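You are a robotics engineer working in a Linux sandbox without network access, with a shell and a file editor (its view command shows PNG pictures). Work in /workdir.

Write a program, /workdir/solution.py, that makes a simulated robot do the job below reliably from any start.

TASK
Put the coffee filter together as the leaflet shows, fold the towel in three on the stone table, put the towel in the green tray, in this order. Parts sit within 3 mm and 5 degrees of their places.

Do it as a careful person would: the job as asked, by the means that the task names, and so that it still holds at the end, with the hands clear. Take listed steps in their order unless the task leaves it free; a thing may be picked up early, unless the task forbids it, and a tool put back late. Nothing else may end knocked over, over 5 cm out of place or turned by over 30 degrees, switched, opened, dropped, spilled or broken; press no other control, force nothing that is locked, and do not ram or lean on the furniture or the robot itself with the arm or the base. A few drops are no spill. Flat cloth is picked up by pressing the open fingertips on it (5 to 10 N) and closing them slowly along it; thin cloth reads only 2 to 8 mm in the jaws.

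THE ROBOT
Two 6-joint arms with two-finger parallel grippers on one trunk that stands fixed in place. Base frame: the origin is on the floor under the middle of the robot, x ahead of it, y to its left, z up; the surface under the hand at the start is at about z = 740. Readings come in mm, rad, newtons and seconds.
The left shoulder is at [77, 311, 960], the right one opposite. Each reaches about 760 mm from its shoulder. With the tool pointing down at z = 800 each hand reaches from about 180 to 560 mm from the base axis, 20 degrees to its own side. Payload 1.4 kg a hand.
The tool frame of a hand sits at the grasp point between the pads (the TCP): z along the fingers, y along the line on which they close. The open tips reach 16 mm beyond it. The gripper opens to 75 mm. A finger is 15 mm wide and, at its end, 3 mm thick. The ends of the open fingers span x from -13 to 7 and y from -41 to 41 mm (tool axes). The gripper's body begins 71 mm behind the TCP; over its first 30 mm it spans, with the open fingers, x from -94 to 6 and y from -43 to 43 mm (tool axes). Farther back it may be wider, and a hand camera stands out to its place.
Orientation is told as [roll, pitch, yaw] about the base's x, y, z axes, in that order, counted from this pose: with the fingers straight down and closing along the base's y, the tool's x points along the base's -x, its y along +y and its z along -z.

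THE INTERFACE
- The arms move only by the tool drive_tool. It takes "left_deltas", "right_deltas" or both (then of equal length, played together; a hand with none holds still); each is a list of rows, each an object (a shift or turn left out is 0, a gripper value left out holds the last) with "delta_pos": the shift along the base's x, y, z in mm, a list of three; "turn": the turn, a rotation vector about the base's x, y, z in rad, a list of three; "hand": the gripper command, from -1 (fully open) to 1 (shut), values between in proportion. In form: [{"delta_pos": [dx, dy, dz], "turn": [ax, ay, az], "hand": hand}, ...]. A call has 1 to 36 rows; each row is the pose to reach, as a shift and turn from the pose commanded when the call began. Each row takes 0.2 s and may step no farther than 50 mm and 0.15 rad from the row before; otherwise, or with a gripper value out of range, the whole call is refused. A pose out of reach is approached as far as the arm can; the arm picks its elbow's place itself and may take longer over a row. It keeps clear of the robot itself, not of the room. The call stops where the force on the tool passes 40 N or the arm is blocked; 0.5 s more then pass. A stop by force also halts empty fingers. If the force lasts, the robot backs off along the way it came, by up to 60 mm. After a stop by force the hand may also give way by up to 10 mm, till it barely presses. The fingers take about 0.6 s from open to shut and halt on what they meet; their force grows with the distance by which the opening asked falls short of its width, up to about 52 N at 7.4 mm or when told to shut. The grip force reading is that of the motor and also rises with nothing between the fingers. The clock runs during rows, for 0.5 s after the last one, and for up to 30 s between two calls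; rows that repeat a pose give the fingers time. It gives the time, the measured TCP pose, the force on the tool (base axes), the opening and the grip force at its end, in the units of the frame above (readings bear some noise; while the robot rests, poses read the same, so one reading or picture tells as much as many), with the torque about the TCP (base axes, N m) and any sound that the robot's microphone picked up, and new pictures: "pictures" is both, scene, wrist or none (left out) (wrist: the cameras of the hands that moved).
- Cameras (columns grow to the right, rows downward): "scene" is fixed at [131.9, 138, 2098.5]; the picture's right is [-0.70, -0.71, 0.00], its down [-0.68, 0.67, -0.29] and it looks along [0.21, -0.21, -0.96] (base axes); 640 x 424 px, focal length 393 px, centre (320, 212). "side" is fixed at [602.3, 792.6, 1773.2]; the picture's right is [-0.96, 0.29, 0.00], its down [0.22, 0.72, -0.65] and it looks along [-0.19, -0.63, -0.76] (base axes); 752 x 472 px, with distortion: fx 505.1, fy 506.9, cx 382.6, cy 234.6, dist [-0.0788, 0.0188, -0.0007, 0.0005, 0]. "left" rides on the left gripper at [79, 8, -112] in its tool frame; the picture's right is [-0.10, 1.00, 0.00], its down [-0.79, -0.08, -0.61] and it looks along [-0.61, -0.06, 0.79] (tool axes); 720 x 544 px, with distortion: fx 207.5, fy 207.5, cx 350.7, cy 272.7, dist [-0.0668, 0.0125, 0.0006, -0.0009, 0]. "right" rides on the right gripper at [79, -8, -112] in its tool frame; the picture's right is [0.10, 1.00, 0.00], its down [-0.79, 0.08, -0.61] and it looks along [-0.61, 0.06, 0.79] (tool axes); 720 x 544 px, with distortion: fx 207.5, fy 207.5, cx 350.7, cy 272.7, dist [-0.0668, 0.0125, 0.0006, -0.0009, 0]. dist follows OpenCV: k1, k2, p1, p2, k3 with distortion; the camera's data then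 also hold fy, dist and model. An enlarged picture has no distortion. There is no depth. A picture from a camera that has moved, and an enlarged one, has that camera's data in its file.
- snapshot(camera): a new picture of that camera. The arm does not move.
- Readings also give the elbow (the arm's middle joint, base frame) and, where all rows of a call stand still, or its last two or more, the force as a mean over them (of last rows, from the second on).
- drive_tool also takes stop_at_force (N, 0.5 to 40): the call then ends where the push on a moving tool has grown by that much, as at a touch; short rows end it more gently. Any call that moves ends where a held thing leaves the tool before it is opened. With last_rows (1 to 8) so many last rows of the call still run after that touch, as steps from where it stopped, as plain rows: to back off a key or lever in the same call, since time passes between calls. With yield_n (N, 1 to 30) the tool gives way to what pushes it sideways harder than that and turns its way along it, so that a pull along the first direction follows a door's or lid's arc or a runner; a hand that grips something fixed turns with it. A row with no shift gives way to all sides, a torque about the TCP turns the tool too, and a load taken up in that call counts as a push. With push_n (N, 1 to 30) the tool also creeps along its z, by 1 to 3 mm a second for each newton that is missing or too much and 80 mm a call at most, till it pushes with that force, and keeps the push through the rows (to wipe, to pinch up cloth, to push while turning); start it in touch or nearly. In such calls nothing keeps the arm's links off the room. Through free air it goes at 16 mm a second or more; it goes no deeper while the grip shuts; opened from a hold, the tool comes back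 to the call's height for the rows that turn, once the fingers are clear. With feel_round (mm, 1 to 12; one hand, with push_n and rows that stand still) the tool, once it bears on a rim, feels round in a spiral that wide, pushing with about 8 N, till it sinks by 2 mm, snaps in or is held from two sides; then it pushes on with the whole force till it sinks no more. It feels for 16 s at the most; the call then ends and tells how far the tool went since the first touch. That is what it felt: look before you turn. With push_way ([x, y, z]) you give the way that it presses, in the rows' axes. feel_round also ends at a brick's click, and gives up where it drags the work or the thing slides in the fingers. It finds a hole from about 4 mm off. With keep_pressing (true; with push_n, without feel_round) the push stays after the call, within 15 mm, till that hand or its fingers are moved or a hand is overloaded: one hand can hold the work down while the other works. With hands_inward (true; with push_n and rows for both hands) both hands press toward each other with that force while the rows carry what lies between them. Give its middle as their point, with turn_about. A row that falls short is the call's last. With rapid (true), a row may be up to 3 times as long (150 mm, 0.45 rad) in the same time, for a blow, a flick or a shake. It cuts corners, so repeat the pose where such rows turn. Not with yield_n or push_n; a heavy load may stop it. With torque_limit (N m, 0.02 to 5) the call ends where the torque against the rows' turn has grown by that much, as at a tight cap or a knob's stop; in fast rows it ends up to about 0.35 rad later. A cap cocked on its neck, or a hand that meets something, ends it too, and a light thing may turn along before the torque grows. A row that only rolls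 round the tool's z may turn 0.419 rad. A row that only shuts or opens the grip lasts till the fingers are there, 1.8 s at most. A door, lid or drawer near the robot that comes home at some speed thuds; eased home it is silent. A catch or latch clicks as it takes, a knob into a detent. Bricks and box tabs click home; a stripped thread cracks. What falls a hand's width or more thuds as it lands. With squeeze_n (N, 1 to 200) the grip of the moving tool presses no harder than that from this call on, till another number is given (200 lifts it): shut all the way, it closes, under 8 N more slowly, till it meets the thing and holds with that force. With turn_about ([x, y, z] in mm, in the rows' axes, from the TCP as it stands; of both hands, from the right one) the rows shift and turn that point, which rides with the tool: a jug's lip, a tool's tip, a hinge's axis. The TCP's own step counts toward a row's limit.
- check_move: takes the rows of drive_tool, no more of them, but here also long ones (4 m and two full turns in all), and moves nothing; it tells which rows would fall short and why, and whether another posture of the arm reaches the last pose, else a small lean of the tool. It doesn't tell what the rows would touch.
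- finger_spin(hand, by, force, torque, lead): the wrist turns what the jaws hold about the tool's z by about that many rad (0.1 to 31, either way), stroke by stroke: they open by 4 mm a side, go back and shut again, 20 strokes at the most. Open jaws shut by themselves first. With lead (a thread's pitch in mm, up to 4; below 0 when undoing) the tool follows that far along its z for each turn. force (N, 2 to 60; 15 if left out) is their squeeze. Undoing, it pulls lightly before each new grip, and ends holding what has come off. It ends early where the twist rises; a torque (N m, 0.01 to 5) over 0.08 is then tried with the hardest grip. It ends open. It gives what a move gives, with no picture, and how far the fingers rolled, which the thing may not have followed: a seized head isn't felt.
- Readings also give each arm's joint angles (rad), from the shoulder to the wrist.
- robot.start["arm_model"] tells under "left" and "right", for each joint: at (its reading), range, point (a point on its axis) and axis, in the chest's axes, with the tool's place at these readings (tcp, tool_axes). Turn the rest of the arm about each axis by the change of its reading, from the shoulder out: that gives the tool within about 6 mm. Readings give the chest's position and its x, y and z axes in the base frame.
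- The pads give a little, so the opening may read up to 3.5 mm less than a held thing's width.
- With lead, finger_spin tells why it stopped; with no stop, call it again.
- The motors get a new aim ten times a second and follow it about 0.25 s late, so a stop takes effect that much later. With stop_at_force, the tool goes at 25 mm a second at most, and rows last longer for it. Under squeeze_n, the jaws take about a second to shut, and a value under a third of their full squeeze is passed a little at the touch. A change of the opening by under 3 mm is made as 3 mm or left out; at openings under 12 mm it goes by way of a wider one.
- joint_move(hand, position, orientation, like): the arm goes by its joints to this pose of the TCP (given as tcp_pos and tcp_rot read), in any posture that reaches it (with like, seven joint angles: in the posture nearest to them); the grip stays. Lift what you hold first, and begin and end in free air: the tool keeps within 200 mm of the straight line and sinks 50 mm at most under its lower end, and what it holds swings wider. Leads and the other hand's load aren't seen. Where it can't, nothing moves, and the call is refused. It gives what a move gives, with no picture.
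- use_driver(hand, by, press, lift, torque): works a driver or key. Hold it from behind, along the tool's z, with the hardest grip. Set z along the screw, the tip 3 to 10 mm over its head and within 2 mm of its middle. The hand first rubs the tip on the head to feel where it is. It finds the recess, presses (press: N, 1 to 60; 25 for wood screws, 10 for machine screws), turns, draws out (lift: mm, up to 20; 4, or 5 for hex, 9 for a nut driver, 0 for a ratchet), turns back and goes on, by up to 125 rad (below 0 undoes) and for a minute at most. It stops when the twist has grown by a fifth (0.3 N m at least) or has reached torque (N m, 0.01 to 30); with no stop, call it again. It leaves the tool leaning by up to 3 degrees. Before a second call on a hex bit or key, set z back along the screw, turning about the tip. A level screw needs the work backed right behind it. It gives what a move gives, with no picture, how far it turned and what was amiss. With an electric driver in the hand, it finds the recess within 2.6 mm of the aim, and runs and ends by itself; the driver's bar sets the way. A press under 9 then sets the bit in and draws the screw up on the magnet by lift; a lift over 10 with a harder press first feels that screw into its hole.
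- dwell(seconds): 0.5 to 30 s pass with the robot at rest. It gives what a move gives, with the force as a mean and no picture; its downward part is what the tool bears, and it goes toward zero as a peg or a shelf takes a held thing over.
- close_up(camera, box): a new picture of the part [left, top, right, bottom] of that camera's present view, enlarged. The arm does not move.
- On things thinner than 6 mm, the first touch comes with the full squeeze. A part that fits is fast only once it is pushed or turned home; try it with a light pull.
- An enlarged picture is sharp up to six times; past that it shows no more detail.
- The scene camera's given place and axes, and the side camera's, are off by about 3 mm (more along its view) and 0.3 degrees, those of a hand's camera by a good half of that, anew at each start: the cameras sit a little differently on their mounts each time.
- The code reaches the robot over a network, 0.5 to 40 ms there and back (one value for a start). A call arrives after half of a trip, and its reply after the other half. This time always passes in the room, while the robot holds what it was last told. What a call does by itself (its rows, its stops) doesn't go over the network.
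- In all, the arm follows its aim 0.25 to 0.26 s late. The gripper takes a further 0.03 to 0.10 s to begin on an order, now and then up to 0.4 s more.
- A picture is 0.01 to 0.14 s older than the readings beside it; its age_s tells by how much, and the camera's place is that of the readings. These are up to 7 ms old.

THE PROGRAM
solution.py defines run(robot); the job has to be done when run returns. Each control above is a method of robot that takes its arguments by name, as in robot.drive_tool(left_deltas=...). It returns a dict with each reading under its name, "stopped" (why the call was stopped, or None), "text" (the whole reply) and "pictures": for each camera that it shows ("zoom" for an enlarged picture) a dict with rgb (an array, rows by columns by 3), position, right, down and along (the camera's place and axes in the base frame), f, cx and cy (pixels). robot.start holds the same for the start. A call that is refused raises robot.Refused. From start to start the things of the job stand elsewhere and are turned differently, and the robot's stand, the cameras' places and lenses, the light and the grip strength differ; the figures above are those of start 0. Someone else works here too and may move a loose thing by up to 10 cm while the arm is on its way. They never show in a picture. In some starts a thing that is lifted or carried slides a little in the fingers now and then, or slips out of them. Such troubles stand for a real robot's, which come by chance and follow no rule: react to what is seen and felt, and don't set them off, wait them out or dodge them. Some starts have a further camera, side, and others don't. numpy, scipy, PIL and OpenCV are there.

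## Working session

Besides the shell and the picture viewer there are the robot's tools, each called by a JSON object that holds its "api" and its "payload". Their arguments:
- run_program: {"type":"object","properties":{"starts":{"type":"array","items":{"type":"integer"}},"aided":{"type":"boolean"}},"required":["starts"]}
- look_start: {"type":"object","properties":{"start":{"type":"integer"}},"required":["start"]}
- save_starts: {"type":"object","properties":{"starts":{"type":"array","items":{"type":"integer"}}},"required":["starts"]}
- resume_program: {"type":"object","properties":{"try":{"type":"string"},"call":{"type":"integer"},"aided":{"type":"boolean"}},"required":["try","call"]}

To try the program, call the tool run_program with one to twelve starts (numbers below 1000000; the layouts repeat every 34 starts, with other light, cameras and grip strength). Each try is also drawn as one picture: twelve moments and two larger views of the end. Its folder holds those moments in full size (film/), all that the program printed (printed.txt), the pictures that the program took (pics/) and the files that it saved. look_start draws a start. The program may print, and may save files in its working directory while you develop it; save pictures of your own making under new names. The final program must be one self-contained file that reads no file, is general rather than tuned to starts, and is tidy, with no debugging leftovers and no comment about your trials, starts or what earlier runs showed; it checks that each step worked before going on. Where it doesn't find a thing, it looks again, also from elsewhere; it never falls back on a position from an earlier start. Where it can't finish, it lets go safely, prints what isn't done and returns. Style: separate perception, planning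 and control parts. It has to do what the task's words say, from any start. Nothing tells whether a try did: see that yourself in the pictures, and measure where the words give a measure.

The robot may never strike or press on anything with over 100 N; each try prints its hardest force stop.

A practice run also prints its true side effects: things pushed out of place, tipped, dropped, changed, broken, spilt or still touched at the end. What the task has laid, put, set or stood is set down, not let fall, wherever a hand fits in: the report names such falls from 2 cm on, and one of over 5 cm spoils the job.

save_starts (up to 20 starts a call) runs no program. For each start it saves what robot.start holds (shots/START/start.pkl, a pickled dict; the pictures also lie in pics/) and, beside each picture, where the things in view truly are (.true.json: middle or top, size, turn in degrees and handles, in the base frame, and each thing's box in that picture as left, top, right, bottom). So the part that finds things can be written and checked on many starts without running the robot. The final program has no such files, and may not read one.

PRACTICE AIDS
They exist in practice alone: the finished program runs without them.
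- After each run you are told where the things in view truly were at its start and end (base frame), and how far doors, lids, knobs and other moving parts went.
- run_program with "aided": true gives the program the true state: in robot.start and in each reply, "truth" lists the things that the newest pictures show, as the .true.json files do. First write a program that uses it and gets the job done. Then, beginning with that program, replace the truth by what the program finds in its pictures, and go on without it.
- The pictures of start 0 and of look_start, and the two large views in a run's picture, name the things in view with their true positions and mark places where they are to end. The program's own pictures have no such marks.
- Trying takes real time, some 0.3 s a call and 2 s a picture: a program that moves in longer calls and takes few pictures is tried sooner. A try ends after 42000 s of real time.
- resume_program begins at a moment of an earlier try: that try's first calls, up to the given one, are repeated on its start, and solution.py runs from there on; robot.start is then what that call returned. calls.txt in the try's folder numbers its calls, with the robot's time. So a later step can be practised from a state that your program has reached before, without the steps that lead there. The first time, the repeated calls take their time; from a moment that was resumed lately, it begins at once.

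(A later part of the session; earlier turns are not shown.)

```bash
cd /workdir; cat src/m_towel_job.py
```

```text
# ======================================================================== the job: the towel

class TowelJob:
    """Open the towel, fold it in three and lay it in the tray.

    The towel is opened by going from hold to hold. Hung from one hand, its lowest point is a corner;
    laid from two corners, it shows the others; laid from the corners of a short edge, it lies flat.
    """

    SPAN = TOWEL_WIDTH - 2 * Pinch.BITE

    def __init__(self, bench):
        self.bench, self.rig = bench, bench.rig
        self.hands = ClothHands(bench)
        self.planner = TowelPlanner(bench.room, self.rig)
        self.folds, self.older, self.lays = 0, None, 0
        self.span, self.off_middle = NARROW, 0.0

    def run(self):
        troubles = []
        for _ in range(45):
            held = self.hands.holding()
            try:
                if (self.from_table, self.from_one_hand, self.from_both_hands)[len(held)]():
                    return
            except Failure as trouble:
                troubles.append(trouble)
                if len(troubles) > 8:
                    raise
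                self.put_down()
        raise Failure("the towel does not come to lie right")

    # ---- looking

    def cloth_in(self, camera, view, middle, half):
        room, arms = self.bench.room, [arm for side, arm in self.rig.arms.items() if side != camera]
        return Cloth(view, middle, half, self.bench.table_colours[camera],
                     lambda xy: (room.table.distance(xy) > 40) | (room.board.distance(xy) < 4),
                     lambda xy: behind_arms(arms, view.position, xy))

    def look(self, camera, middle, half):
        """The cloth round a place, in an enlarged picture."""
        ring = at(middle + half * heading(np.arange(16) * np.pi / 8), TABLE_Z)
        return self.cloth_in(camera, self.rig.close_up(camera, ring), middle, half)

    def survey(self):
        """The whole towel, wherever it lies, with the hands out of the way."""
        self.bench.park()
        view = self.rig.picture("scene")
        if self.bench.find_again(view):
            self.planner = TowelPlanner(self.bench.room, self.rig)
        cloth = self.cloth_in("scene", view, self.bench.table.middle, 520.0)
        if not cloth.tips:
            raise Failure("the towel is not to be seen")
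        middle, radius = cv2.minEnclosingCircle(cloth.points.astype(np.float32))
        return self.look("scene", np.array(middle), radius + 65)

    # ---- handling

    def go(self, choices, step=40.0, **options):
        """Follow the first of these ways that is clear."""
        self.hands.carry(self.planner.first_fit(choices, step), step, **options)

    def take(self, pinches):
        """Pinch, trying a hand that misses once more; lets go of all if one stays empty."""
        held = self.hands.pinch(pinches)
        missed = {side: pinch.deeper() for side, pinch in pinches.items() if side not in held}
        if missed:
            self.hands.let_go(missed)
            held += self.hands.pinch(missed)
        for side, pinch in pinches.items():
            self.older = OTHER[side]
            if side not in held:
                self.planner.missed.append(pinch.edge.point)
        if len(held) < len(pinches):
            self.hands.let_go(pinches)
        self.span, self.off_middle, self.lays = NARROW, 0.0, 0
        return len(held) == len(pinches)

    def both_hold(self):
        return len(self.hands.holding()) == 2

    def put_down(self):
        """Lower what the hands still hold to the table and let go."""
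        sides = self.hands.holding()
        if sides:
            middle = np.mean([self.hands.tip(side)[:2] for side in sides], axis=0)
            ways = ({side: [self.hands.stance(side) * [1, 1, 0, 1, 1]
                            + stance(share * (self.planner.lane.point(-130, 0) - middle), TABLE_Z + height, 0)]
                     for side in sides} for height in (25, 70, 140) for share in (1.0, 0.6, 0.3, 0.0))
            way = next((way for way in ways if self.planner.fits(way, 40.0)), None)
            if way:
                self.hands.carry(way)
            self.hands.let_go(sides)

    def stretch(self):
        """Lift the towel with both hands and draw it taut; tells whether both still hold it."""
        planner, hands = self.planner, self.hands
        z = TABLE_Z + hang_depth(self.span) + 25
        self.go(planner.gathers({side: hands.stance(side) for side in SIDES}, z, max(self.span - 20, NARROW)))
        along, aside = planner.lane.local(hands.tip("left") / 2 + hands.tip("right") / 2)
        for span in np.arange(self.span, 460, 24):
            way = planner.abreast([(along, aside, z, span)])
            if not self.both_hold() or not planner.fits(way):
                break
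            hands.carry(way)
            if hands.tension() > 3.2:
                break
        self.span = hands.span() - 5
        return self.both_hold()

    def lay(self):
        self.go(itertools.chain(self.planner.lays(self.span), self.planner.lays(max(self.span - 50, NARROW))))
        self.lays += 1
        return self.both_hold()

    # ---- the next step, by how the towel is held

    def from_table(self):
        """Go on with the towel as it lies; tells whether the job is done."""
        planner, cloth = self.planner, self.survey()
        folds, self.folds = self.folds, 0
        hem = self.planner.far_hem(cloth)
        pinches = hem and planner.hem_pinches(hem)
        if folds == 2 and cloth.is_folded():
            if self.bench.slab("tray").distance(cloth.points).max() < 0:
                return True
            self.into_tray(cloth)
        elif pinches and folds == 1 and cloth.has_first_fold(hem):
            self.second_fold(hem, pinches)
        elif pinches:
            self.take(pinches)
            self.off_middle = np.mean([hem.frame.local(pinch.xy)[1] for pinch in pinches.values()])
        else:
            self.take(dict([planner.first_pinch(cloth)]))
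        return False

    def from_one_hand(self):
        """Let the towel hang, lay its lower end out and take that with the other hand."""
        planner, hands = self.planner, self.hands
        side, = hands.holding()
        other = OTHER[side]
        self.bench.park([other])
        first, last = planner.tail_line(side)
        hands.carry({side: [hands.raised(side, TABLE_Z + 160)] + planner.through(side, [(first, CORNER_HANG_Z)])[side]})
        if not hands.holding([side]):
            return
        self.rig.stand({other: [0.0]})
        view = self.rig.close_up(other, around(hands.tip(side) - [0, 0, 300], 190))
        length = float(np.clip(hang_length(view, hands.tip(side), self.bench.table_colours[other]) - 20, 200, 430))
        keep = length > 340
        hands.carry(planner.through(side, [(first, TABLE_Z + length + 25),
                                           (first + 0.3 * (last - first), TABLE_Z + length - 35),
                                           (last, TABLE_Z + max(length - 235, 30))] + [(last, TABLE_Z + 30)] * (not keep)))
        if not keep:
            hands.let_go([side])
            self.bench.park([side])
        spot = first + 0.15 * (last - first)
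        self.go(planner.lookouts(other, spot), 45.0, openings={other: FULL_OPENING}, best_tilt=0.35)
        cloth = self.look(other, spot, 160.0)
        pinch = cloth.tips and planner.pinch_at(other, cloth.tip(unit(first - last)), hands.stance(side) if keep else None)
        if not pinch:
            raise Failure("the towel's lower end cannot be taken")
        self.take({other: pinch})
        self.span = length - 60 if keep else NARROW

    def from_both_hands(self):
        """Lay the towel out. Fold it if its far edge shows; otherwise take a better corner."""
        if not (self.stretch() and self.lay()):
            return
        cloth = self.look("scene", self.planner.lane.point(-90, 0), 260.0)
        hem = self.planner.far_hem(cloth)
        if hem and self.span < TOWEL_WIDTH:
            self.first_fold(hem)
        elif self.span > TOWEL_WIDTH or self.lays > 1:
            choice = self.planner.next_pinch(cloth, {side: self.hands.stance(side) for side in SIDES}, self.older)
            self.hands.let_go([choice[0] if choice else self.older])
            if choice:
                self.take(dict([choice]))

    def first_fold(self, hem):
        """Turn the third that hangs from the hands back over the middle one."""
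        end = -THIRD - Pinch.INSET - 12
        self.hands.carry(self.planner.abreast([(along, self.off_middle, z, self.span) for along, z in (
            (NEAR + 35, TABLE_Z + 85), (end - 35, TABLE_Z + 42), (end, TABLE_Z + 12))], hem.frame), 25.0)
        self.folds = 1 if self.both_hold() else 0
        self.hands.let_go(SIDES)

    def second_fold(self, hem, pinches):
        """Turn the far third toward the robot over the other two."""
        self.folds = 1
        if self.take(pinches):
            end = NEAR + Pinch.INSET + 15
            self.hands.carry(self.planner.abreast([(along, 0, z, self.SPAN) for along, z in (
                (-Pinch.INSET - 18, TABLE_Z + 38), (-THIRD / 2 - 12, TABLE_Z + 78), (-THIRD, TABLE_Z + 96),
                (-1.45 * THIRD, TABLE_Z + 80), (end + 20, TABLE_Z + 45), (end, TABLE_Z + 15))], hem.frame), 25.0)
            self.folds = 2 if self.both_hold() else 0
            self.hands.let_go(SIDES)

    def into_tray(self, cloth):
        """Take the folded towel by one end and draw it down into the tray."""
        self.folds = 2
        side, pinch, way = self.planner.tray_way(cloth.box())
        if self.take({side: pinch}):
            self.hands.carry({side: way}, 25.0)
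            self.hands.let_go([side], pinch.width)
```

```bash
cd /workdir; cat src/fb_plan_towel.py
```

```text
# ======================================================================== planning: the towel

THIRD = TOWEL_LENGTH / 3
CORNER_HANG_Z, HEM_HANG_Z = TABLE_Z + 470, TABLE_Z + TOWEL_LENGTH + 5
NEAR, NARROW = -2 * THIRD, 205.0
OTHER = {"left": "right", "right": "left"}


def hang_depth(span):
    """How far the towel hangs from two corners held this far apart."""
    return min(TOWEL_LENGTH, TOWEL_LENGTH * TOWEL_WIDTH / (span + 45))


class Pinch:
    """A pinch at the towel's outline.

    The outer finger lands beside the cloth, a little lower than the inner one, which lands on it.
    A narrow tip is taken between both fingers.
    """

    GAP, BITE, ROLL, INSET = 10.0, 32.0, 0.05, 16.0

    def __init__(self, edge, yaw):
        self.edge, self.yaw = edge, yaw
        outer = edge.outward @ left_of(heading(yaw))
        if abs(outer) < 0.6:
            self.width, self.roll, self.xy = 62.0, 0.0, edge.point - 28 * edge.outward
        else:
            bite = self.BITE + (0 if edge.flat else 6)
            self.width, self.roll = self.GAP + bite, -self.ROLL * np.sign(outer)
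            self.xy = edge.point - edge.outward * (bite - self.GAP) / 2
            if edge.flat:
                self.xy = self.xy - edge.body * (STRIPE_INSET - self.INSET)

    def deeper(self):
        """The pinch for another try, farther into the cloth."""
        other = copy.copy(self)
        other.xy = self.xy - (4 if self.edge.flat else 12) * self.edge.outward
        return other

    def at(self, z):
        return stance(self.xy, z, self.yaw, self.roll)

    def way(self):
        return [self.at(z) for z in (TRAVEL_Z, TABLE_Z + 45, TABLE_Z + 10)]


class TowelPlanner:
    """Chooses where to take the towel, and its ways over the lane between the tray and the board."""

    def __init__(self, room, rig):
        self.room, self.rig, self.arms = room, rig, rig.arms
        self.missed = []
        self.lane = self.find_lane()

    def fits(self, ways, step=np.inf):
        route = Route(self.room, self.arms, ways, step)
        return route.lack <= 0 and (step == np.inf or route.arm_gap > 100 or self.rig.is_clear(route.paths()))

    def abreast(self, places, lane=None):
        """Ways of both hands side by side through places (along, aside, z, span)."""
        lane = lane or self.lane
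        return {side: [stance(lane.point(along, aside + arm.sign * span / 2), z, lane.angle)
                       for along, aside, z, span in places] for side, arm in self.arms.items()}

    def through(self, side, places):
        """A way of one hand through places (xy, z), facing away from its shoulder."""
        return {side: [stance(xy, z, self.arms[side].kinematics.bearing(xy)) for xy, z in places]}

    def first_fit(self, choices, step=np.inf):
        ways = next((ways for ways in choices if self.fits(ways, step)), None)
        if ways is None:
            raise Failure("the hands have no room to lay the towel")
        return ways

    def find_lane(self):
        """The roomiest strip for the towel; its middle is where the far edge is to lie."""
        table, lanes = self.room.table, []
        along = np.arange(-2 * THIRD - 20, 21, 20.0)
        for far, aside, turn in itertools.product(range(45, 130, 20), range(-150, 151, 10), (0, -0.08, 0.08)):
            lane = Rect(table.point(far, aside), table.angle + turn, 0, 0)
            points = lane.point(along, 0 * along)
            lane.width = 2 * min(self.room.tray.distance(points).min(), self.room.board.distance(points).min())
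            if lane.width > TOWEL_WIDTH + 20:
                lanes.append((min(lane.width, 400) - 0.25 * abs(lane.middle[1]) - 200 * abs(turn) - 0.3 * abs(far - 85),
                              lane))
        span = TOWEL_WIDTH - 2 * Pinch.BITE
        places = (45, 0, HEM_HANG_Z, span), (10, 0, TABLE_Z, span + 40), (-2 * THIRD, 0, TABLE_Z, span)
        return next((lane for _, lane in sorted(lanes, key=by_worth, reverse=True)[:150]
                     if self.fits(self.abreast(places, lane))), None)

    def pinches(self, side, edge, exact=False):
        """The pinches that this hand can make at an edge, the best first."""
        arm, found = self.arms[side], []
        bearing = arm.kinematics.bearing(edge.point)
        slants = {0: 0.0} if exact else {0: 0.0, 0.5: 0.5, -0.5: 0.5}
        if edge.breadth < 36:
            slants = {np.pi / 2: 0.0, np.pi / 2 + 0.4: 0.3, np.pi / 2 - 0.4: 0.3, 0: 0.6}
        for slant, flip in itertools.product(slants, (0, np.pi)):
            pinch = Pinch(edge, bearing + wrap(angle_of(edge.outward) - np.pi / 2 + slant + flip - bearing))
            fingers = pinch.xy + np.outer([-1, 1], left_of(heading(pinch.yaw))) * (pinch.width / 2 + 5)
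            if abs(pinch.yaw - bearing) < 2.0 and self.room.floor_space(fingers).min() > 5:
                route = Route(self.room, self.arms, {side: [pinch.at(TABLE_Z)]}, np.inf)
                if route.lack <= 0:
                    found.append((route.tilts[side][-1] + slants[slant] + 0.2 * abs(pinch.yaw - bearing), pinch))
        return [pinch for _, pinch in sorted(found, key=by_worth)]

    def pinch_at(self, side, edge, other=None):
        """The best pinch at an edge, or None. With the other hand's stance, one from which both can lift."""
        for pinch in self.pinches(side, edge):
            if self.fits({side: pinch.way()}, 60.0) and (other is None or any(
                    map(self.fits, self.gathers({side: pinch.at(TABLE_Z), OTHER[side]: other}, HEM_HANG_Z, 215)))):
                return pinch
        return None

    def first_pinch(self, cloth):
        """The hand and the pinch most likely to take the towel by one corner alone."""
        def worth(choice):
            side, edge = choice
            striped = any(norm(corner.point - edge.point) < 40 for corner in cloth.corners)
            far = norm(edge.point - self.arms[side].kinematics.base)
            return (edge.flat + 0.4 * striped - edge.breadth / 40 + norm(edge.point - cloth.middle) / 150
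                    - max(far - 520, 0) / 200 + 0.2 * (side == "left")
                    - sum(norm(edge.point - point) < 30 for point in self.missed))

        for side, edge in sorted(itertools.product(SIDES, cloth.tips), key=worth, reverse=True):
            pinch = self.pinch_at(side, edge)
            if pinch:
                return side, pinch
        raise Failure("no hand can take the towel where it lies")

    def far_hem(self, cloth):
        """A short edge that shows whole and lies away from the robot, or None."""
        return next((hem for hem in cloth.hems if hem.frame.along @ self.lane.along > 0.5 and hem.overhang < 40), None)

    def hem_pinches(self, hem):
        """Untwisted pinches at both corners of a hem that lies away from the robot, or None."""
        pinches = {side: next((pinch for pinch in self.pinches(side, edge, True)
                               if abs(wrap(pinch.yaw - hem.frame.angle)) < 0.1), None)
                   for side, edge in hem.corners.items()}
        if all(pinches.values()) and self.fits({side: pinches[side].way() for side in SIDES}, 60.0):
            return pinches
        return None

    def gathers(self, stances, z, span):
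        """Ways from these stances up and round till the hands stand abreast; they differ in when the hands turn."""
        left, right = (stances[side] for side in SIDES)
        middle, apart = (left + right)[:2] / 2, (left - right)[:2]
        turn = wrap(self.lane.angle + np.pi / 2 - angle_of(apart))
        level = max(left[2], right[2], TABLE_Z + 170)
        shares = (0.0, 0.2, 0.4, 0.6, 0.8, 1.0)
        for aside, *timing in itertools.product((0, -40, 40), *[(1.0, 0.3, 3.0)] * 2):
            ways = {}
            for (side, start), power in zip(stances.items(), timing):
                ways[side] = [np.r_[start[:2], max(start[2], TABLE_Z + 70), start[3:]]]
                for u in shares:
                    half = heading(angle_of(apart) + u * turn) * (norm(apart) + u * u * (span - norm(apart))) / 2
                    xy = middle + u * (self.lane.point(-90, aside) - middle) + self.arms[side].sign * half
                    yaw = start[3] + u ** power * (self.lane.angle - start[3])
                    ways[side].append(stance(xy, level + u * (z - level), yaw, (1 - u) * start[4]))
            yield ways

    def lays(self, span):
        """Ways that lay the towel toward the robot from two holds this far apart."""
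        depth = hang_depth(span)
        for near, aside, far in itertools.product((NEAR, NEAR + 30, NEAR + 60), (0, -30, 30, -60), (130, 90, 45, 0)):
            yield self.abreast([(far, aside, TABLE_Z + depth + 20, span),
                                (near, aside, TABLE_Z + max(depth - 270, 50), span)])

    def lookouts(self, side, xy):
        """Places from which a free hand sees the table round a point."""
        arm = self.arms[side]
        for aside, back in ((40, 0), (80, 20), (120, 50), (160, 90), (200, 130)):
            spot = xy + arm.sign * aside * self.lane.across - back * heading(arm.kinematics.bearing(xy))
            yield self.through(side, [(spot, TRAVEL_Z)])

    def tail_line(self, side):
        """Where one hand can let the towel hang, and where to it then draws it, away from the other hand."""
        arm, lines = self.arms[side], []
        for along, aside, angle in itertools.product(range(-160, 1, 40), range(-120, 61, 30), (1.7, 2.0, 2.3, 2.6, 2.9)):
            first = self.lane.point(along, arm.sign * aside)
            last = first + 285 * heading(self.lane.angle + arm.sign * angle)
            points = np.linspace(first, last, 7)
            space = min(self.room.floor_space(points[:5]).min(), self.room.post_space(points).min() - 40,
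                        -self.room.table.distance(last) + 30)
            reach = max(norm(first - other.kinematics.base) for other in self.arms.values())
            lines.append((min(space, 110) - max(reach - 470, 0) - 20 * abs(angle - 2.3), first, last))
        for _, first, last in sorted(lines, key=by_worth, reverse=True)[:60]:
            if self.fits(self.through(side, [(first, CORNER_HANG_Z), (last, TABLE_Z + 250), (last, TABLE_Z + 30)])):
                return first, last
        raise Failure("there is no room to draw the towel out")

    def next_pinch(self, cloth, stances, older):
        """With the towel laid out from both hands: the hand that is to take a new corner and its pinch, or None.

        Best is the corner that shares a short edge with the one in the other hand.
        """
        def worth(choice):
            side, edge = choice
            way = stances[OTHER[side]][:2] - edge.point
            partners = unit(way) @ edge.outward < -0.85 and abs(norm(way) - TOWEL_WIDTH + 50) < 70
            return 3 * partners + edge.corner + 0.4 * (side == older) + norm(way) / 400

        choices = [(side, edge) for side in SIDES for edge in cloth.corners
                   if min(norm(edge.point - hold[:2]) for hold in stances.values()) > 100]
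        for side, edge in sorted(choices, key=worth, reverse=True):
            pinch = self.pinch_at(side, edge, stances[OTHER[side]])
            if pinch:
                return side, pinch
        return None

    def tray_way(self, packet):
        """A hand, its pinch at one end of the folded towel, and its way on to the towel's place in the tray."""
        tray = self.room.tray
        for side, end in sorted(itertools.product(SIDES, (1, -1)), key=lambda choice: norm(
                packet.point(100 * choice[1], 0) + tray.middle - 2 * self.arms[choice[0]].kinematics.base)):
            edge = Edge(packet.point(end * TOWEL_WIDTH / 2, 0), end * packet.along)
            for pinch, sense, lean in itertools.product(self.pinches(side, edge, True), (-1, 1), (0, 0.25, 0.5)):
                draw = sense * tray.along * np.sign(tray.along @ self.lane.along)
                yaw = pinch.yaw + wrap(angle_of(draw) - angle_of(edge.outward))
                roll = lean * np.sign(left_of(heading(yaw)) @ (tray.middle - self.arms[side].kinematics.base))
                last, top = TOWEL_WIDTH / 2 - Pinch.BITE, TRAY_FLOOR_Z + TOWEL_WIDTH
                way = [stance(pinch.xy - 10 * edge.outward, TABLE_Z + 70, pinch.yaw),
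                       stance(pinch.xy - 70 * edge.outward, top + 25, pinch.yaw)]
                way += [stance(tray.middle + s * draw, z, yaw, share * roll) for s, z, share in (
                    (-150, top + 25, sense < 0), (-150, top - 20, sense < 0), (-110, top - 55, sense < 0),
                    (last - 25, TRAY_FLOOR_Z + 45, 0), (last, TRAY_FLOOR_Z + 14, 0))]
                if self.fits({side: pinch.way() + way}, 60.0):
                    return side, pinch, way
        raise Failure("no hand can take the towel to the tray")
```

```bash
cd /workdir; cat src/a_head.py src/b_geometry.py src/d_room.py
```

```text
"""Assemble the coffee filter, fold the towel in three and lay it in the green tray.

Lengths are in mm, angles in rad, and places in the robot's base frame.
"""
import copy
import itertools

import cv2
import numpy as np
from scipy import ndimage
from scipy.spatial.transform import Rotation

TABLE_Z = 740.0
BOARD_SIZE, BOARD_Z = (300.0, 130.0), TABLE_Z + 8
TRAY_SIZE, TRAY_RIM_Z, TRAY_FLOOR_Z = (340.0, 180.0), TABLE_Z + 22, TABLE_Z + 4
TOWEL_LENGTH, TOWEL_WIDTH = 380.0, 280.0
FULL_OPENING, FINGERTIP = 75.0, np.array([-3.0, 0.0, 16.0])
SIDES = ("left", "right")
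UP = np.array([0.0, 0.0, 1.0])


class Failure(Exception):
    """A step could not be done."""


# ======================================================================== geometry

def unit(v):
    v = np.asarray(v, float)
    return v / max(np.linalg.norm(v), 1e-12)


def norm(v):
    return float(np.linalg.norm(v))


def by_worth(entry):
    return entry[0]


def rotation(vector):
    return cv2.Rodrigues(np.asarray(vector, float))[0]


def rotvec(matrix):
    return Rotation.from_matrix(matrix).as_rotvec()


def turn_onto(a, b):
    """The least rotation that takes the direction a to the direction b."""
    return rotation(unit(np.cross(a, b)) * np.arctan2(norm(np.cross(a, b)), a @ b))


def attitude(roll=0.0, pitch=0.0, yaw=0.0):
    """Tool axes (columns) for angles counted from the fingers-down pose."""
    angles = np.stack(np.broadcast_arrays(roll, pitch, yaw), -1).astype(float)
    turns = Rotation.from_euler("xyz", angles.reshape(-1, 3)).as_matrix()
    return turns.reshape(angles.shape[:-1] + (3, 3)) * [-1.0, 1.0, -1.0]


def yaw_of(axes):
    return wrap(angle_of(axes[:2, 1]) - np.pi / 2)


def heading(angle):
    return np.stack([np.cos(angle), np.sin(angle)], -1)


def angle_of(v):
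    return np.arctan2(np.asarray(v)[..., 1], np.asarray(v)[..., 0])


def wrap(angle, period=2 * np.pi):
    return (angle + period / 2) % period - period / 2


def left_of(v):
    return np.asarray(v)[..., 1::-1] * [-1, 1]


def at(xy, z):
    xy = np.asarray(xy, float)
    return np.stack(np.broadcast_arrays(xy[..., 0], xy[..., 1], z), -1)


def fit(errors, x, mean, spread, scale, rounds=5):
    """Robust least squares: errors far beyond scale count little; x keeps near mean within spread."""
    x, spread = np.array(x, float), np.asarray(spread, float)
    for _ in range(rounds):
        e = errors(x)
        jacobian = np.array([(errors(x + step) - e) / 1e-4 for step in 1e-4 * np.diag(spread)])
        weighted = jacobian / (scale ** 2 + e * e)
        x -= spread * np.linalg.solve(weighted @ jacobian.T + np.eye(len(x)), weighted @ e + (x - mean) / spread)
    return x


class Rect:
    """A rectangle on the table: middle, direction of the long side, length and width."""

    def __init__(self, middle, angle, length, width):
        self.middle, self.angle = np.array(middle, float), float(angle)
        self.length, self.width = float(length), float(width)
        self.along, self.across = heading(angle), left_of(heading(angle))

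    def point(self, along, across):
        return self.middle + np.multiply.outer(along, self.along) + np.multiply.outer(across, self.across)

    def local(self, xy):
        return (np.asarray(xy)[..., :2] - self.middle) @ np.c_[self.along, self.across]

    def distance(self, xy):
        """Signed distance from the outline, negative inside."""
        d = np.abs(self.local(xy)) - [self.length / 2, self.width / 2]
        return np.linalg.norm(np.maximum(d, 0), axis=-1) + np.minimum(d.max(axis=-1), 0)

    def corners(self):
        return np.array([self.point(a * self.length / 2, b * self.width / 2)
                         for a, b in ((-1, -1), (1, -1), (1, 1), (-1, 1))])


class View:
    """A picture with its camera. Pixel (0, 0) is the middle of the first pixel."""

    def __init__(self, picture):
        self.rgb = np.asarray(picture["rgb"])
        self.position = np.array(picture["position"], float)
        self.axes = Rotation.from_matrix(
            np.array([picture["right"], picture["down"], picture["along"]], float)).as_matrix()
        self.focal = np.array([picture["f"], picture.get("fy", picture["f"])], float)
        self.centre = np.array([picture["cx"], picture["cy"]], float) - 0.5
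        self.dist = None if picture.get("dist") is None else np.array(picture["dist"], float)
        self.size = np.array(self.rgb.shape[1::-1])

    def moved(self, turn, shift):
        """The same picture with the camera carried along by x -> turn x + shift."""
        other = copy.copy(self)
        other.position, other.axes = turn @ self.position + shift, self.axes @ turn.T
        return other

    def project(self, points):
        q = (np.asarray(points, float) - self.position) @ self.axes.T
        xy = q[..., :2] / np.maximum(q[..., 2:], 1e-3)
        if self.dist is not None:
            k1, k2, p1, p2, k3 = self.dist
            x, y = xy[..., 0], xy[..., 1]
            r2 = np.minimum(x * x + y * y, 9.0)
            k = 1 + r2 * (k1 + r2 * (k2 + r2 * k3))
            xy = np.stack([x * k + 2 * p1 * x * y + p2 * (r2 + 2 * x * x),
                           y * k + p1 * (r2 + 2 * y * y) + 2 * p2 * x * y], -1)
        return xy * self.focal + self.centre

    def sees(self, points, margin=0):
        u = self.project(points)
        ahead = (np.asarray(points, float) - self.position) @ self.axes[2] > 1
        return ahead & np.all((u >= margin) & (u <= self.size - 1 - margin), axis=-1)

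    def pixels(self, points):
        """Where the points show; outside the picture for those that do not."""
        return np.where(self.sees(points)[..., None], self.project(points), -9)

    def rays(self, pixels):
        xy = (np.asarray(pixels, float) - self.centre) / self.focal
        if self.dist is not None:
            xy = cv2.undistortPointsIter(xy.reshape(-1, 1, 2), np.eye(3), self.dist, None, None,
                                         (cv2.TERM_CRITERIA_COUNT, 20, 0)).reshape(xy.shape)
        d = np.concatenate([xy, np.ones_like(xy[..., :1])], -1) @ self.axes
        return d / np.linalg.norm(d, axis=-1, keepdims=True)

    def on_level(self, pixels, z):
        d = self.rays(pixels)
        return self.position + d * ((z - self.position[2]) / d[..., 2:])


def sample(image, pixels):
    """Bilinear values of an image at pixel positions given as an array of rows by columns by 2."""
    u = np.asarray(pixels, np.float32)
    return cv2.remap(image, u[..., 0], u[..., 1], cv2.INTER_LINEAR)


class Grid:
    """A map of a level patch of the room: rows run along x, columns along y."""

    def __init__(self, middle, half, step):
        self.step, self.count = step, int(2 * half / step) + 1
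        self.origin = np.asarray(middle[:2], float) - half

    def world(self, cells):
        return self.origin + np.asarray(cells, float)[..., ::-1] * self.step

    def cells(self, xy):
        return ((np.asarray(xy, float)[..., :2] - self.origin) / self.step)[..., ::-1]

    def points(self):
        return self.world(np.stack(np.meshgrid(*[np.arange(self.count)] * 2), -1))

    def pixels(self, view, z):
        return view.pixels(at(self.points(), z))


class Kinematics:
    """One arm's six working joints (swing, three hinges, wrist yaw, roll), from the robot's model."""

    JOINTS = [0, 1, 3, 4, 5, 6]

    def __init__(self, model, chest_position, chest_axes):
        origin, axes = np.array(chest_position, float), np.array(chest_axes, float)
        self.zero = np.array(model["at"], float)[self.JOINTS]
        self.limits = np.array(model["range"], float)[self.JOINTS]
        self.points = np.array(model["point"], float)[self.JOINTS] @ axes + origin
        self.axes = np.array([unit(a) for a in np.array(model["axis"], float)[self.JOINTS] @ axes])
        self.tcp = np.array(model["tcp"], float) @ axes + origin
        self.tool = Rotation.from_matrix((np.array(model["tool_axes"], float) @ axes).T).as_matrix()
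        self.base = self.points[0, :2]
        wrist = self.points[5] + self.axes[5] * ((self.points[4] - self.points[5]) @ self.axes[5])
        self.wrist = (wrist - self.tcp) @ self.tool
        self.shoulder = np.array([norm(self.points[1, :2] - self.base), self.points[1, 2]])
        self.links = np.linalg.norm(np.diff(np.r_[self.points[1:4], [wrist]], axis=0), axis=1)
        self.shape_zero = self.shape(self.tcp, self.tool)
        self.straight_elbow = self.zero[2] - self.shape_zero[2]
        self.signs = np.sign([wrap(self.shape(*self.forward(self.zero + step)) - self.shape_zero)[i]
                              for i, step in enumerate(0.05 * np.eye(6))])

    def chain(self, q):
        """Tool position and axes, and a point on and the direction of each joint's axis."""
        turn, shift, points, axes = np.eye(3), np.zeros(3), [], []
        for point, axis, angle in zip(self.points, self.axes, q - self.zero):
            points.append(turn @ point + shift)
            axes.append(turn @ axis)
            step = rotation(axis * angle)
            shift, turn = turn @ (point - step @ point) + shift, turn @ step
        return turn @ self.tcp + shift, turn @ self.tool, np.array(points), np.array(axes)

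    def forward(self, q):
        return self.chain(q)[:2]

    def bearing(self, xy):
        return angle_of(np.asarray(xy)[..., :2] - self.base)

    def shape(self, position, axes):
        """The angles from link to link for tool poses, elbow up; not a number out of reach."""
        wrist = position + axes @ self.wrist
        swing = self.bearing(wrist)
        outward, fingers = at(heading(swing), 0), axes[..., 2]
        sideways = np.cross(UP, outward)
        hand = np.arctan2(np.sum(fingers * outward, -1), fingers[..., 2])
        upper, fore, last = self.links
        out = np.linalg.norm(wrist[..., :2] - self.base, axis=-1) - last * np.sin(hand) - self.shoulder[0]
        up = wrist[..., 2] - last * np.cos(hand) - self.shoulder[1]
        cosine = (out ** 2 + up ** 2 - upper ** 2 - fore ** 2) / (2 * upper * fore)
        elbow = np.arccos(np.where(abs(cosine) < 1, cosine, np.nan))
        shoulder = np.arctan2(out, up) - np.arctan2(fore * np.sin(elbow), upper + fore * np.cos(elbow))
        pivot = np.cross(sideways, fingers)
        return np.stack([swing, shoulder, elbow, hand - shoulder - elbow,
                         np.arcsin(np.clip(np.sum(fingers * sideways, -1), -1, 1)),
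                         np.arctan2(np.sum(axes[..., 1] * pivot, -1), np.sum(axes[..., 0] * pivot, -1))], -1)

    def forearm(self, position, axes):
        """For tool poses, points along the forearm and in the motor that stands out from the wrist."""
        swing, shoulder, elbow = np.moveaxis(self.shape(position, axes)[..., :3, None], -2, 0)
        along = self.links[1] * np.array([0.0, 0.25, 0.5, 0.75])
        out = self.shoulder[0] + self.links[0] * np.sin(shoulder) + along * np.sin(shoulder + elbow)
        up = self.shoulder[1] + self.links[0] * np.cos(shoulder) + along * np.cos(shoulder + elbow)
        pivot = np.cross(axes[..., 2], at(left_of(heading(swing[..., 0])), 0))
        motor = position + axes @ self.wrist + 65 * pivot / np.linalg.norm(pivot, axis=-1, keepdims=True)
        return np.concatenate([at(self.base + out[..., None] * heading(swing), up), motor[..., None, :]], axis=-2)

    def inverse(self, position, axes):
        """Joint angles for tool poses, within the joints' ranges or not."""
        middle = self.limits.mean(axis=1)
        return middle + wrap(self.zero + self.signs * (self.shape(position, axes) - self.shape_zero) - middle)


class ArmErrors:
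    """How an arm's true joint angles differ from those read: offsets, play and sag."""

    PLAY = np.radians([0.1, 0.1, 0.05, 0.12, 0.22, 0.2])
    COMPLIANCE = np.radians([0.0, 0.1, 0.05, 0.6, 0.6, 0.0]) / 100
    MEAN = np.r_[np.zeros(6), 1.0, 1.0]
    SPREAD = np.r_[np.radians([1.2, 1.2, 1.2, 3.5, 2.5, 4.0]), 0.7, 1.0]

    def __init__(self, kinematics, values=MEAN):
        self.kinematics, self.values = kinematics, np.array(values)

    def shift(self, q, lean):
        """True minus read angles; lean is the way (-1 to 1) that each motor last pulled."""
        position, axes, points, joint_axes = self.kinematics.chain(q)
        arms = position + axes @ [-35, 0, -95] - points
        moment = arms[:, 0] * joint_axes[:, 1] - arms[:, 1] * joint_axes[:, 0] - [0, 350, 220, 0, 0, 0]
        return self.values[:6] - self.values[6] * self.PLAY * lean + self.values[7] * self.COMPLIANCE * moment

    def correct(self, view, q, lean):
        """A hand camera's view, moved from where it was read to where it truly is."""
        p0, r0 = self.kinematics.forward(q)
        p1, r1 = self.kinematics.forward(q + self.shift(q, lean))
        return view.moved(r1 @ r0.T, p1 - r1 @ r0.T @ p0)


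def correct_scene(view, error):
    """The scene camera's view, shifted by error[:3] and turned by error[3:]."""
    turn = rotation(error[3:])
    return view.moved(turn, view.position + error[:3] - turn @ view.position)


# ======================================================================== perception: the room

def soft(x):
    """0 below -0.5, 1 above 0.5 and a ramp between."""
    return np.clip(x + 0.5, 0, 1)


def disc(radius):
    return cv2.getStructuringElement(cv2.MORPH_ELLIPSE, (2 * int(radius) + 1,) * 2)


def blobs(mask):
    """The connected parts of a mask, the largest first."""
    count, labels, stats, _ = cv2.connectedComponentsWithStats(mask.astype(np.uint8))
    return [labels == i for i in sorted(range(1, count), key=lambda i: -stats[i, cv2.CC_STAT_AREA])[:12]]


def table_colour(view):
    """The colour of the bare table in a picture: that of the brighter half of the work area."""
    grid = Grid((430, -100), 260, 12)
    pixels = grid.pixels(view, TABLE_Z)
    colours = sample(cv2.GaussianBlur(view.rgb, (0, 0), 1.5), pixels)[pixels[..., 0] >= 0].astype(float) + 1
    if len(colours) < 20:
        colours = view.rgb[::8, ::8].reshape(-1, 3).astype(float) + 1
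    return np.median(colours[colours[:, 1] >= np.median(colours[:, 1])], axis=0)


class Colours:
    """What each pixel looks like, judged against the table's colour."""

    def __init__(self, view, table=None, blur=0.8):
        table = table_colour(view) if table is None else table
        self.relative = cv2.GaussianBlur(view.rgb.astype(np.float32), (0, 0), blur) / table.astype(np.float32)
        log = np.log(self.relative + 0.03)
        self.red, self.blue, self.light = log[..., 0] - log[..., 1], log[..., 2] - log[..., 1], log[..., 1]
        self.table = (soft((0.10 - abs(self.red)) / 0.08) * soft((0.13 - abs(self.blue)) / 0.08)
                      * soft((self.light + 0.8) / 0.3))
        self.tray = soft((-self.red - 0.25) / 0.4)
        self.board = soft((self.red - 0.12) / 0.16) * soft((-self.light - 0.15) / 0.3)


SLABS = {"tray": (TRAY_SIZE, TRAY_RIM_Z, 25.0), "board": (BOARD_SIZE, BOARD_Z, 8.0)}


def slab_outline(name, place, eye):
    """Points on the straight edges that bound the tray or the board as seen from eye.

    Gives them in the slab's own frame, with the edges' outward normals.
    """
    (length, width), top, corner = SLABS[name]
    eye = Rect(place[:2], place[2], length, width).local(eye)
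    points, normals = [], []
    for normal, reach, span in (((1, 0), length, width), ((-1, 0), length, width),
                                ((0, 1), width, length), ((0, -1), width, length)):
        normal = np.array(normal, float)
        z = TABLE_Z + 0.5 if eye @ normal > reach / 2 else top - 0.5
        for s in np.arange(corner - span / 2, span / 2 - corner, 8.0):
            points.append(at(normal * reach / 2 + left_of(normal) * s, z))
            normals.append(at(normal, 0))
    return np.array(points), np.array(normals)


def placed(points, place):
    return points @ rotation([0, 0, place[2]]).T + at(place, 0)


def match_outline(view, colours, name, place, search):
    """Where a slab's edges show near their expected places: own points, pixels, pixel normals."""
    own, normals = slab_outline(name, place, view.position)
    points = placed(own, place)
    seen = view.sees(points, 6) & (abs(np.linalg.norm(view.project(points) - view.centre, axis=1))
                                   < 1.7 * view.focal[0])
    own, normals, points = own[seen], normals[seen], points[seen]
    if not len(own):
        return own, np.zeros((0, 2)), np.zeros((0, 2))
    pixels = view.project(points)
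    along = view.project(placed(own + np.cross(UP, normals), place)) - pixels
    across = np.c_[-along[:, 1], along[:, 0]] / np.linalg.norm(along, axis=1, keepdims=True)
    across *= np.sign(np.sum((view.project(placed(own + normals, place)) - pixels) * across, 1))[:, None]
    span, offsets = 10, np.arange(-search - 5, search + 5.1, 0.5)
    lines = pixels[:, None] + across[:, None] * offsets[None, :, None]
    slab = np.cumsum(sample(getattr(colours, name), lines), 1) / span
    table = np.cumsum(sample(colours.table, lines), 1) / span
    score = ((2 * slab[:, span:-span] - slab[:, :-2 * span] - slab[:, 2 * span:])
             * (table[:, 2 * span:] - table[:, span:-span] > 0.25))
    good, best = score.max(1) > 0.4, score.argmax(1) + span
    tint = sample(colours.relative[..., 0] - colours.relative[..., 1], lines) * (1 if name == "board" else -1)
    near = best[:, None] + np.arange(-5, 6)
    drop = np.maximum(-np.take_along_axis(np.diff(tint, axis=1), near, 1), 0) ** 2 + 1e-9
    shift = np.sum(drop * (offsets[near] + 0.25), 1) / drop.sum(1)
    return own[good], (pixels + across * shift[:, None])[good], across[good]


def outline_error(view, place, match):
    own, pixels, across = match
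    return np.sum((view.project(placed(own, place)) - pixels) * across, 1)


def find_slab(view, name):
    """The place (x, y, direction) of the tray or the board in a picture from above, or None."""
    (length, width), top, _ = SLABS[name]
    colours, grid = Colours(view), Grid((430, -100), 560, 5)
    pixels = grid.pixels(view, top)
    slab, table = sample(getattr(colours, name), pixels), sample(colours.table, pixels)
    reach = int(length / 2 + 50) // grid.step
    local = np.stack(np.meshgrid(*[np.arange(-reach, reach + 1)] * 2), -1)[..., ::-1] * grid.step
    best, place = 0.0, None
    for angle in np.radians(np.arange(-90, 90, 4)):
        distance = Rect((0, 0), angle, length, width).distance(local)
        inside, around = (distance < 0).astype(np.float32), ((distance > 4) & (distance < 30)).astype(np.float32)
        score = (cv2.filter2D(slab - 0.5 * table, -1, inside / inside.sum(), borderType=cv2.BORDER_CONSTANT)
                 + cv2.filter2D(0.5 * table - slab, -1, around / around.sum(), borderType=cv2.BORDER_CONSTANT))
        _, value, _, cell = cv2.minMaxLoc(score)
        if value > best:
            best, place = value, np.r_[grid.world(cell), angle]
    if best < 0.45:
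        return None
    for search in (8, 4, 3):
        match = match_outline(view, colours, name, place, search)
        if len(match[0]) < 20:
            return None
        place = fit(lambda x: outline_error(view, x, match), place, place, [10, 10, 0.1], 1.0)
    return place


def calibrate(kinematics, scene_views, hand_shots, places):
    """Both arms' errors and the scene camera's error, from views of the tray and the board.

    hand_shots are (view, side, joint readings, lean); places are the slabs' rough places.
    Also gives the slabs' places and the misfit of each camera's edge points.
    """
    names = list(places)
    cameras = ["scene"] * len(scene_views) + [side for _, side, _, _ in hand_shots]
    colours = [Colours(view) for view in scene_views + [shot[0] for shot in hand_shots]]
    mean = np.r_[ArmErrors.MEAN, ArmErrors.MEAN, np.zeros(9), np.concatenate([places[name] for name in names])]
    spread = np.r_[ArmErrors.SPREAD, ArmErrors.SPREAD, 3, 3, 5, [0.005] * 3, [0.5] * 3, [30, 30, 0.1] * len(names)]

    def unpack(x):
        arms = {side: ArmErrors(kinematics[side], x[8 * i:8 * i + 8]) for i, side in enumerate(SIDES)}
        views = ([correct_scene(view, x[16:22]) for view in scene_views]
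                 + [arms[side].correct(view, q, lean) for view, side, q, lean in hand_shots])
        return arms, views, dict(zip(names, x[25:].reshape(-1, 3)))

    def errors(x):
        _, views, slabs = unpack(x)
        edge_bias = dict(zip(SIDES + ("scene",), x[22:25]))
        return [np.concatenate([outline_error(view, slabs[name], match[name]) for name in names]) - edge_bias[camera]
                for view, match, camera in zip(views, matches, cameras)]

    x = mean
    for search, scale in ((40, 16.0), (25, 8.0), (12, 4.0), (6, 2.5), (4, 2.0)):
        _, views, slabs = unpack(x)
        matches = [{name: match_outline(view, tint, name, slabs[name], 5 if camera == "scene" else search)
                    for name in names} for view, tint, camera in zip(views, colours, cameras)]
        weights = [3.0 if camera == "scene" else 1.0 for camera in cameras]
        x = fit(lambda x: np.concatenate([w * e for w, e in zip(weights, errors(x))]), x, mean, spread / 2, scale, 3)
    misfit = {camera: np.abs(np.concatenate([e for e, c in zip(errors(x), cameras) if c == camera]))
              for camera in set(cameras)}
    arms, _, slabs = unpack(x)
    return arms, x[16:22], slabs, misfit
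```

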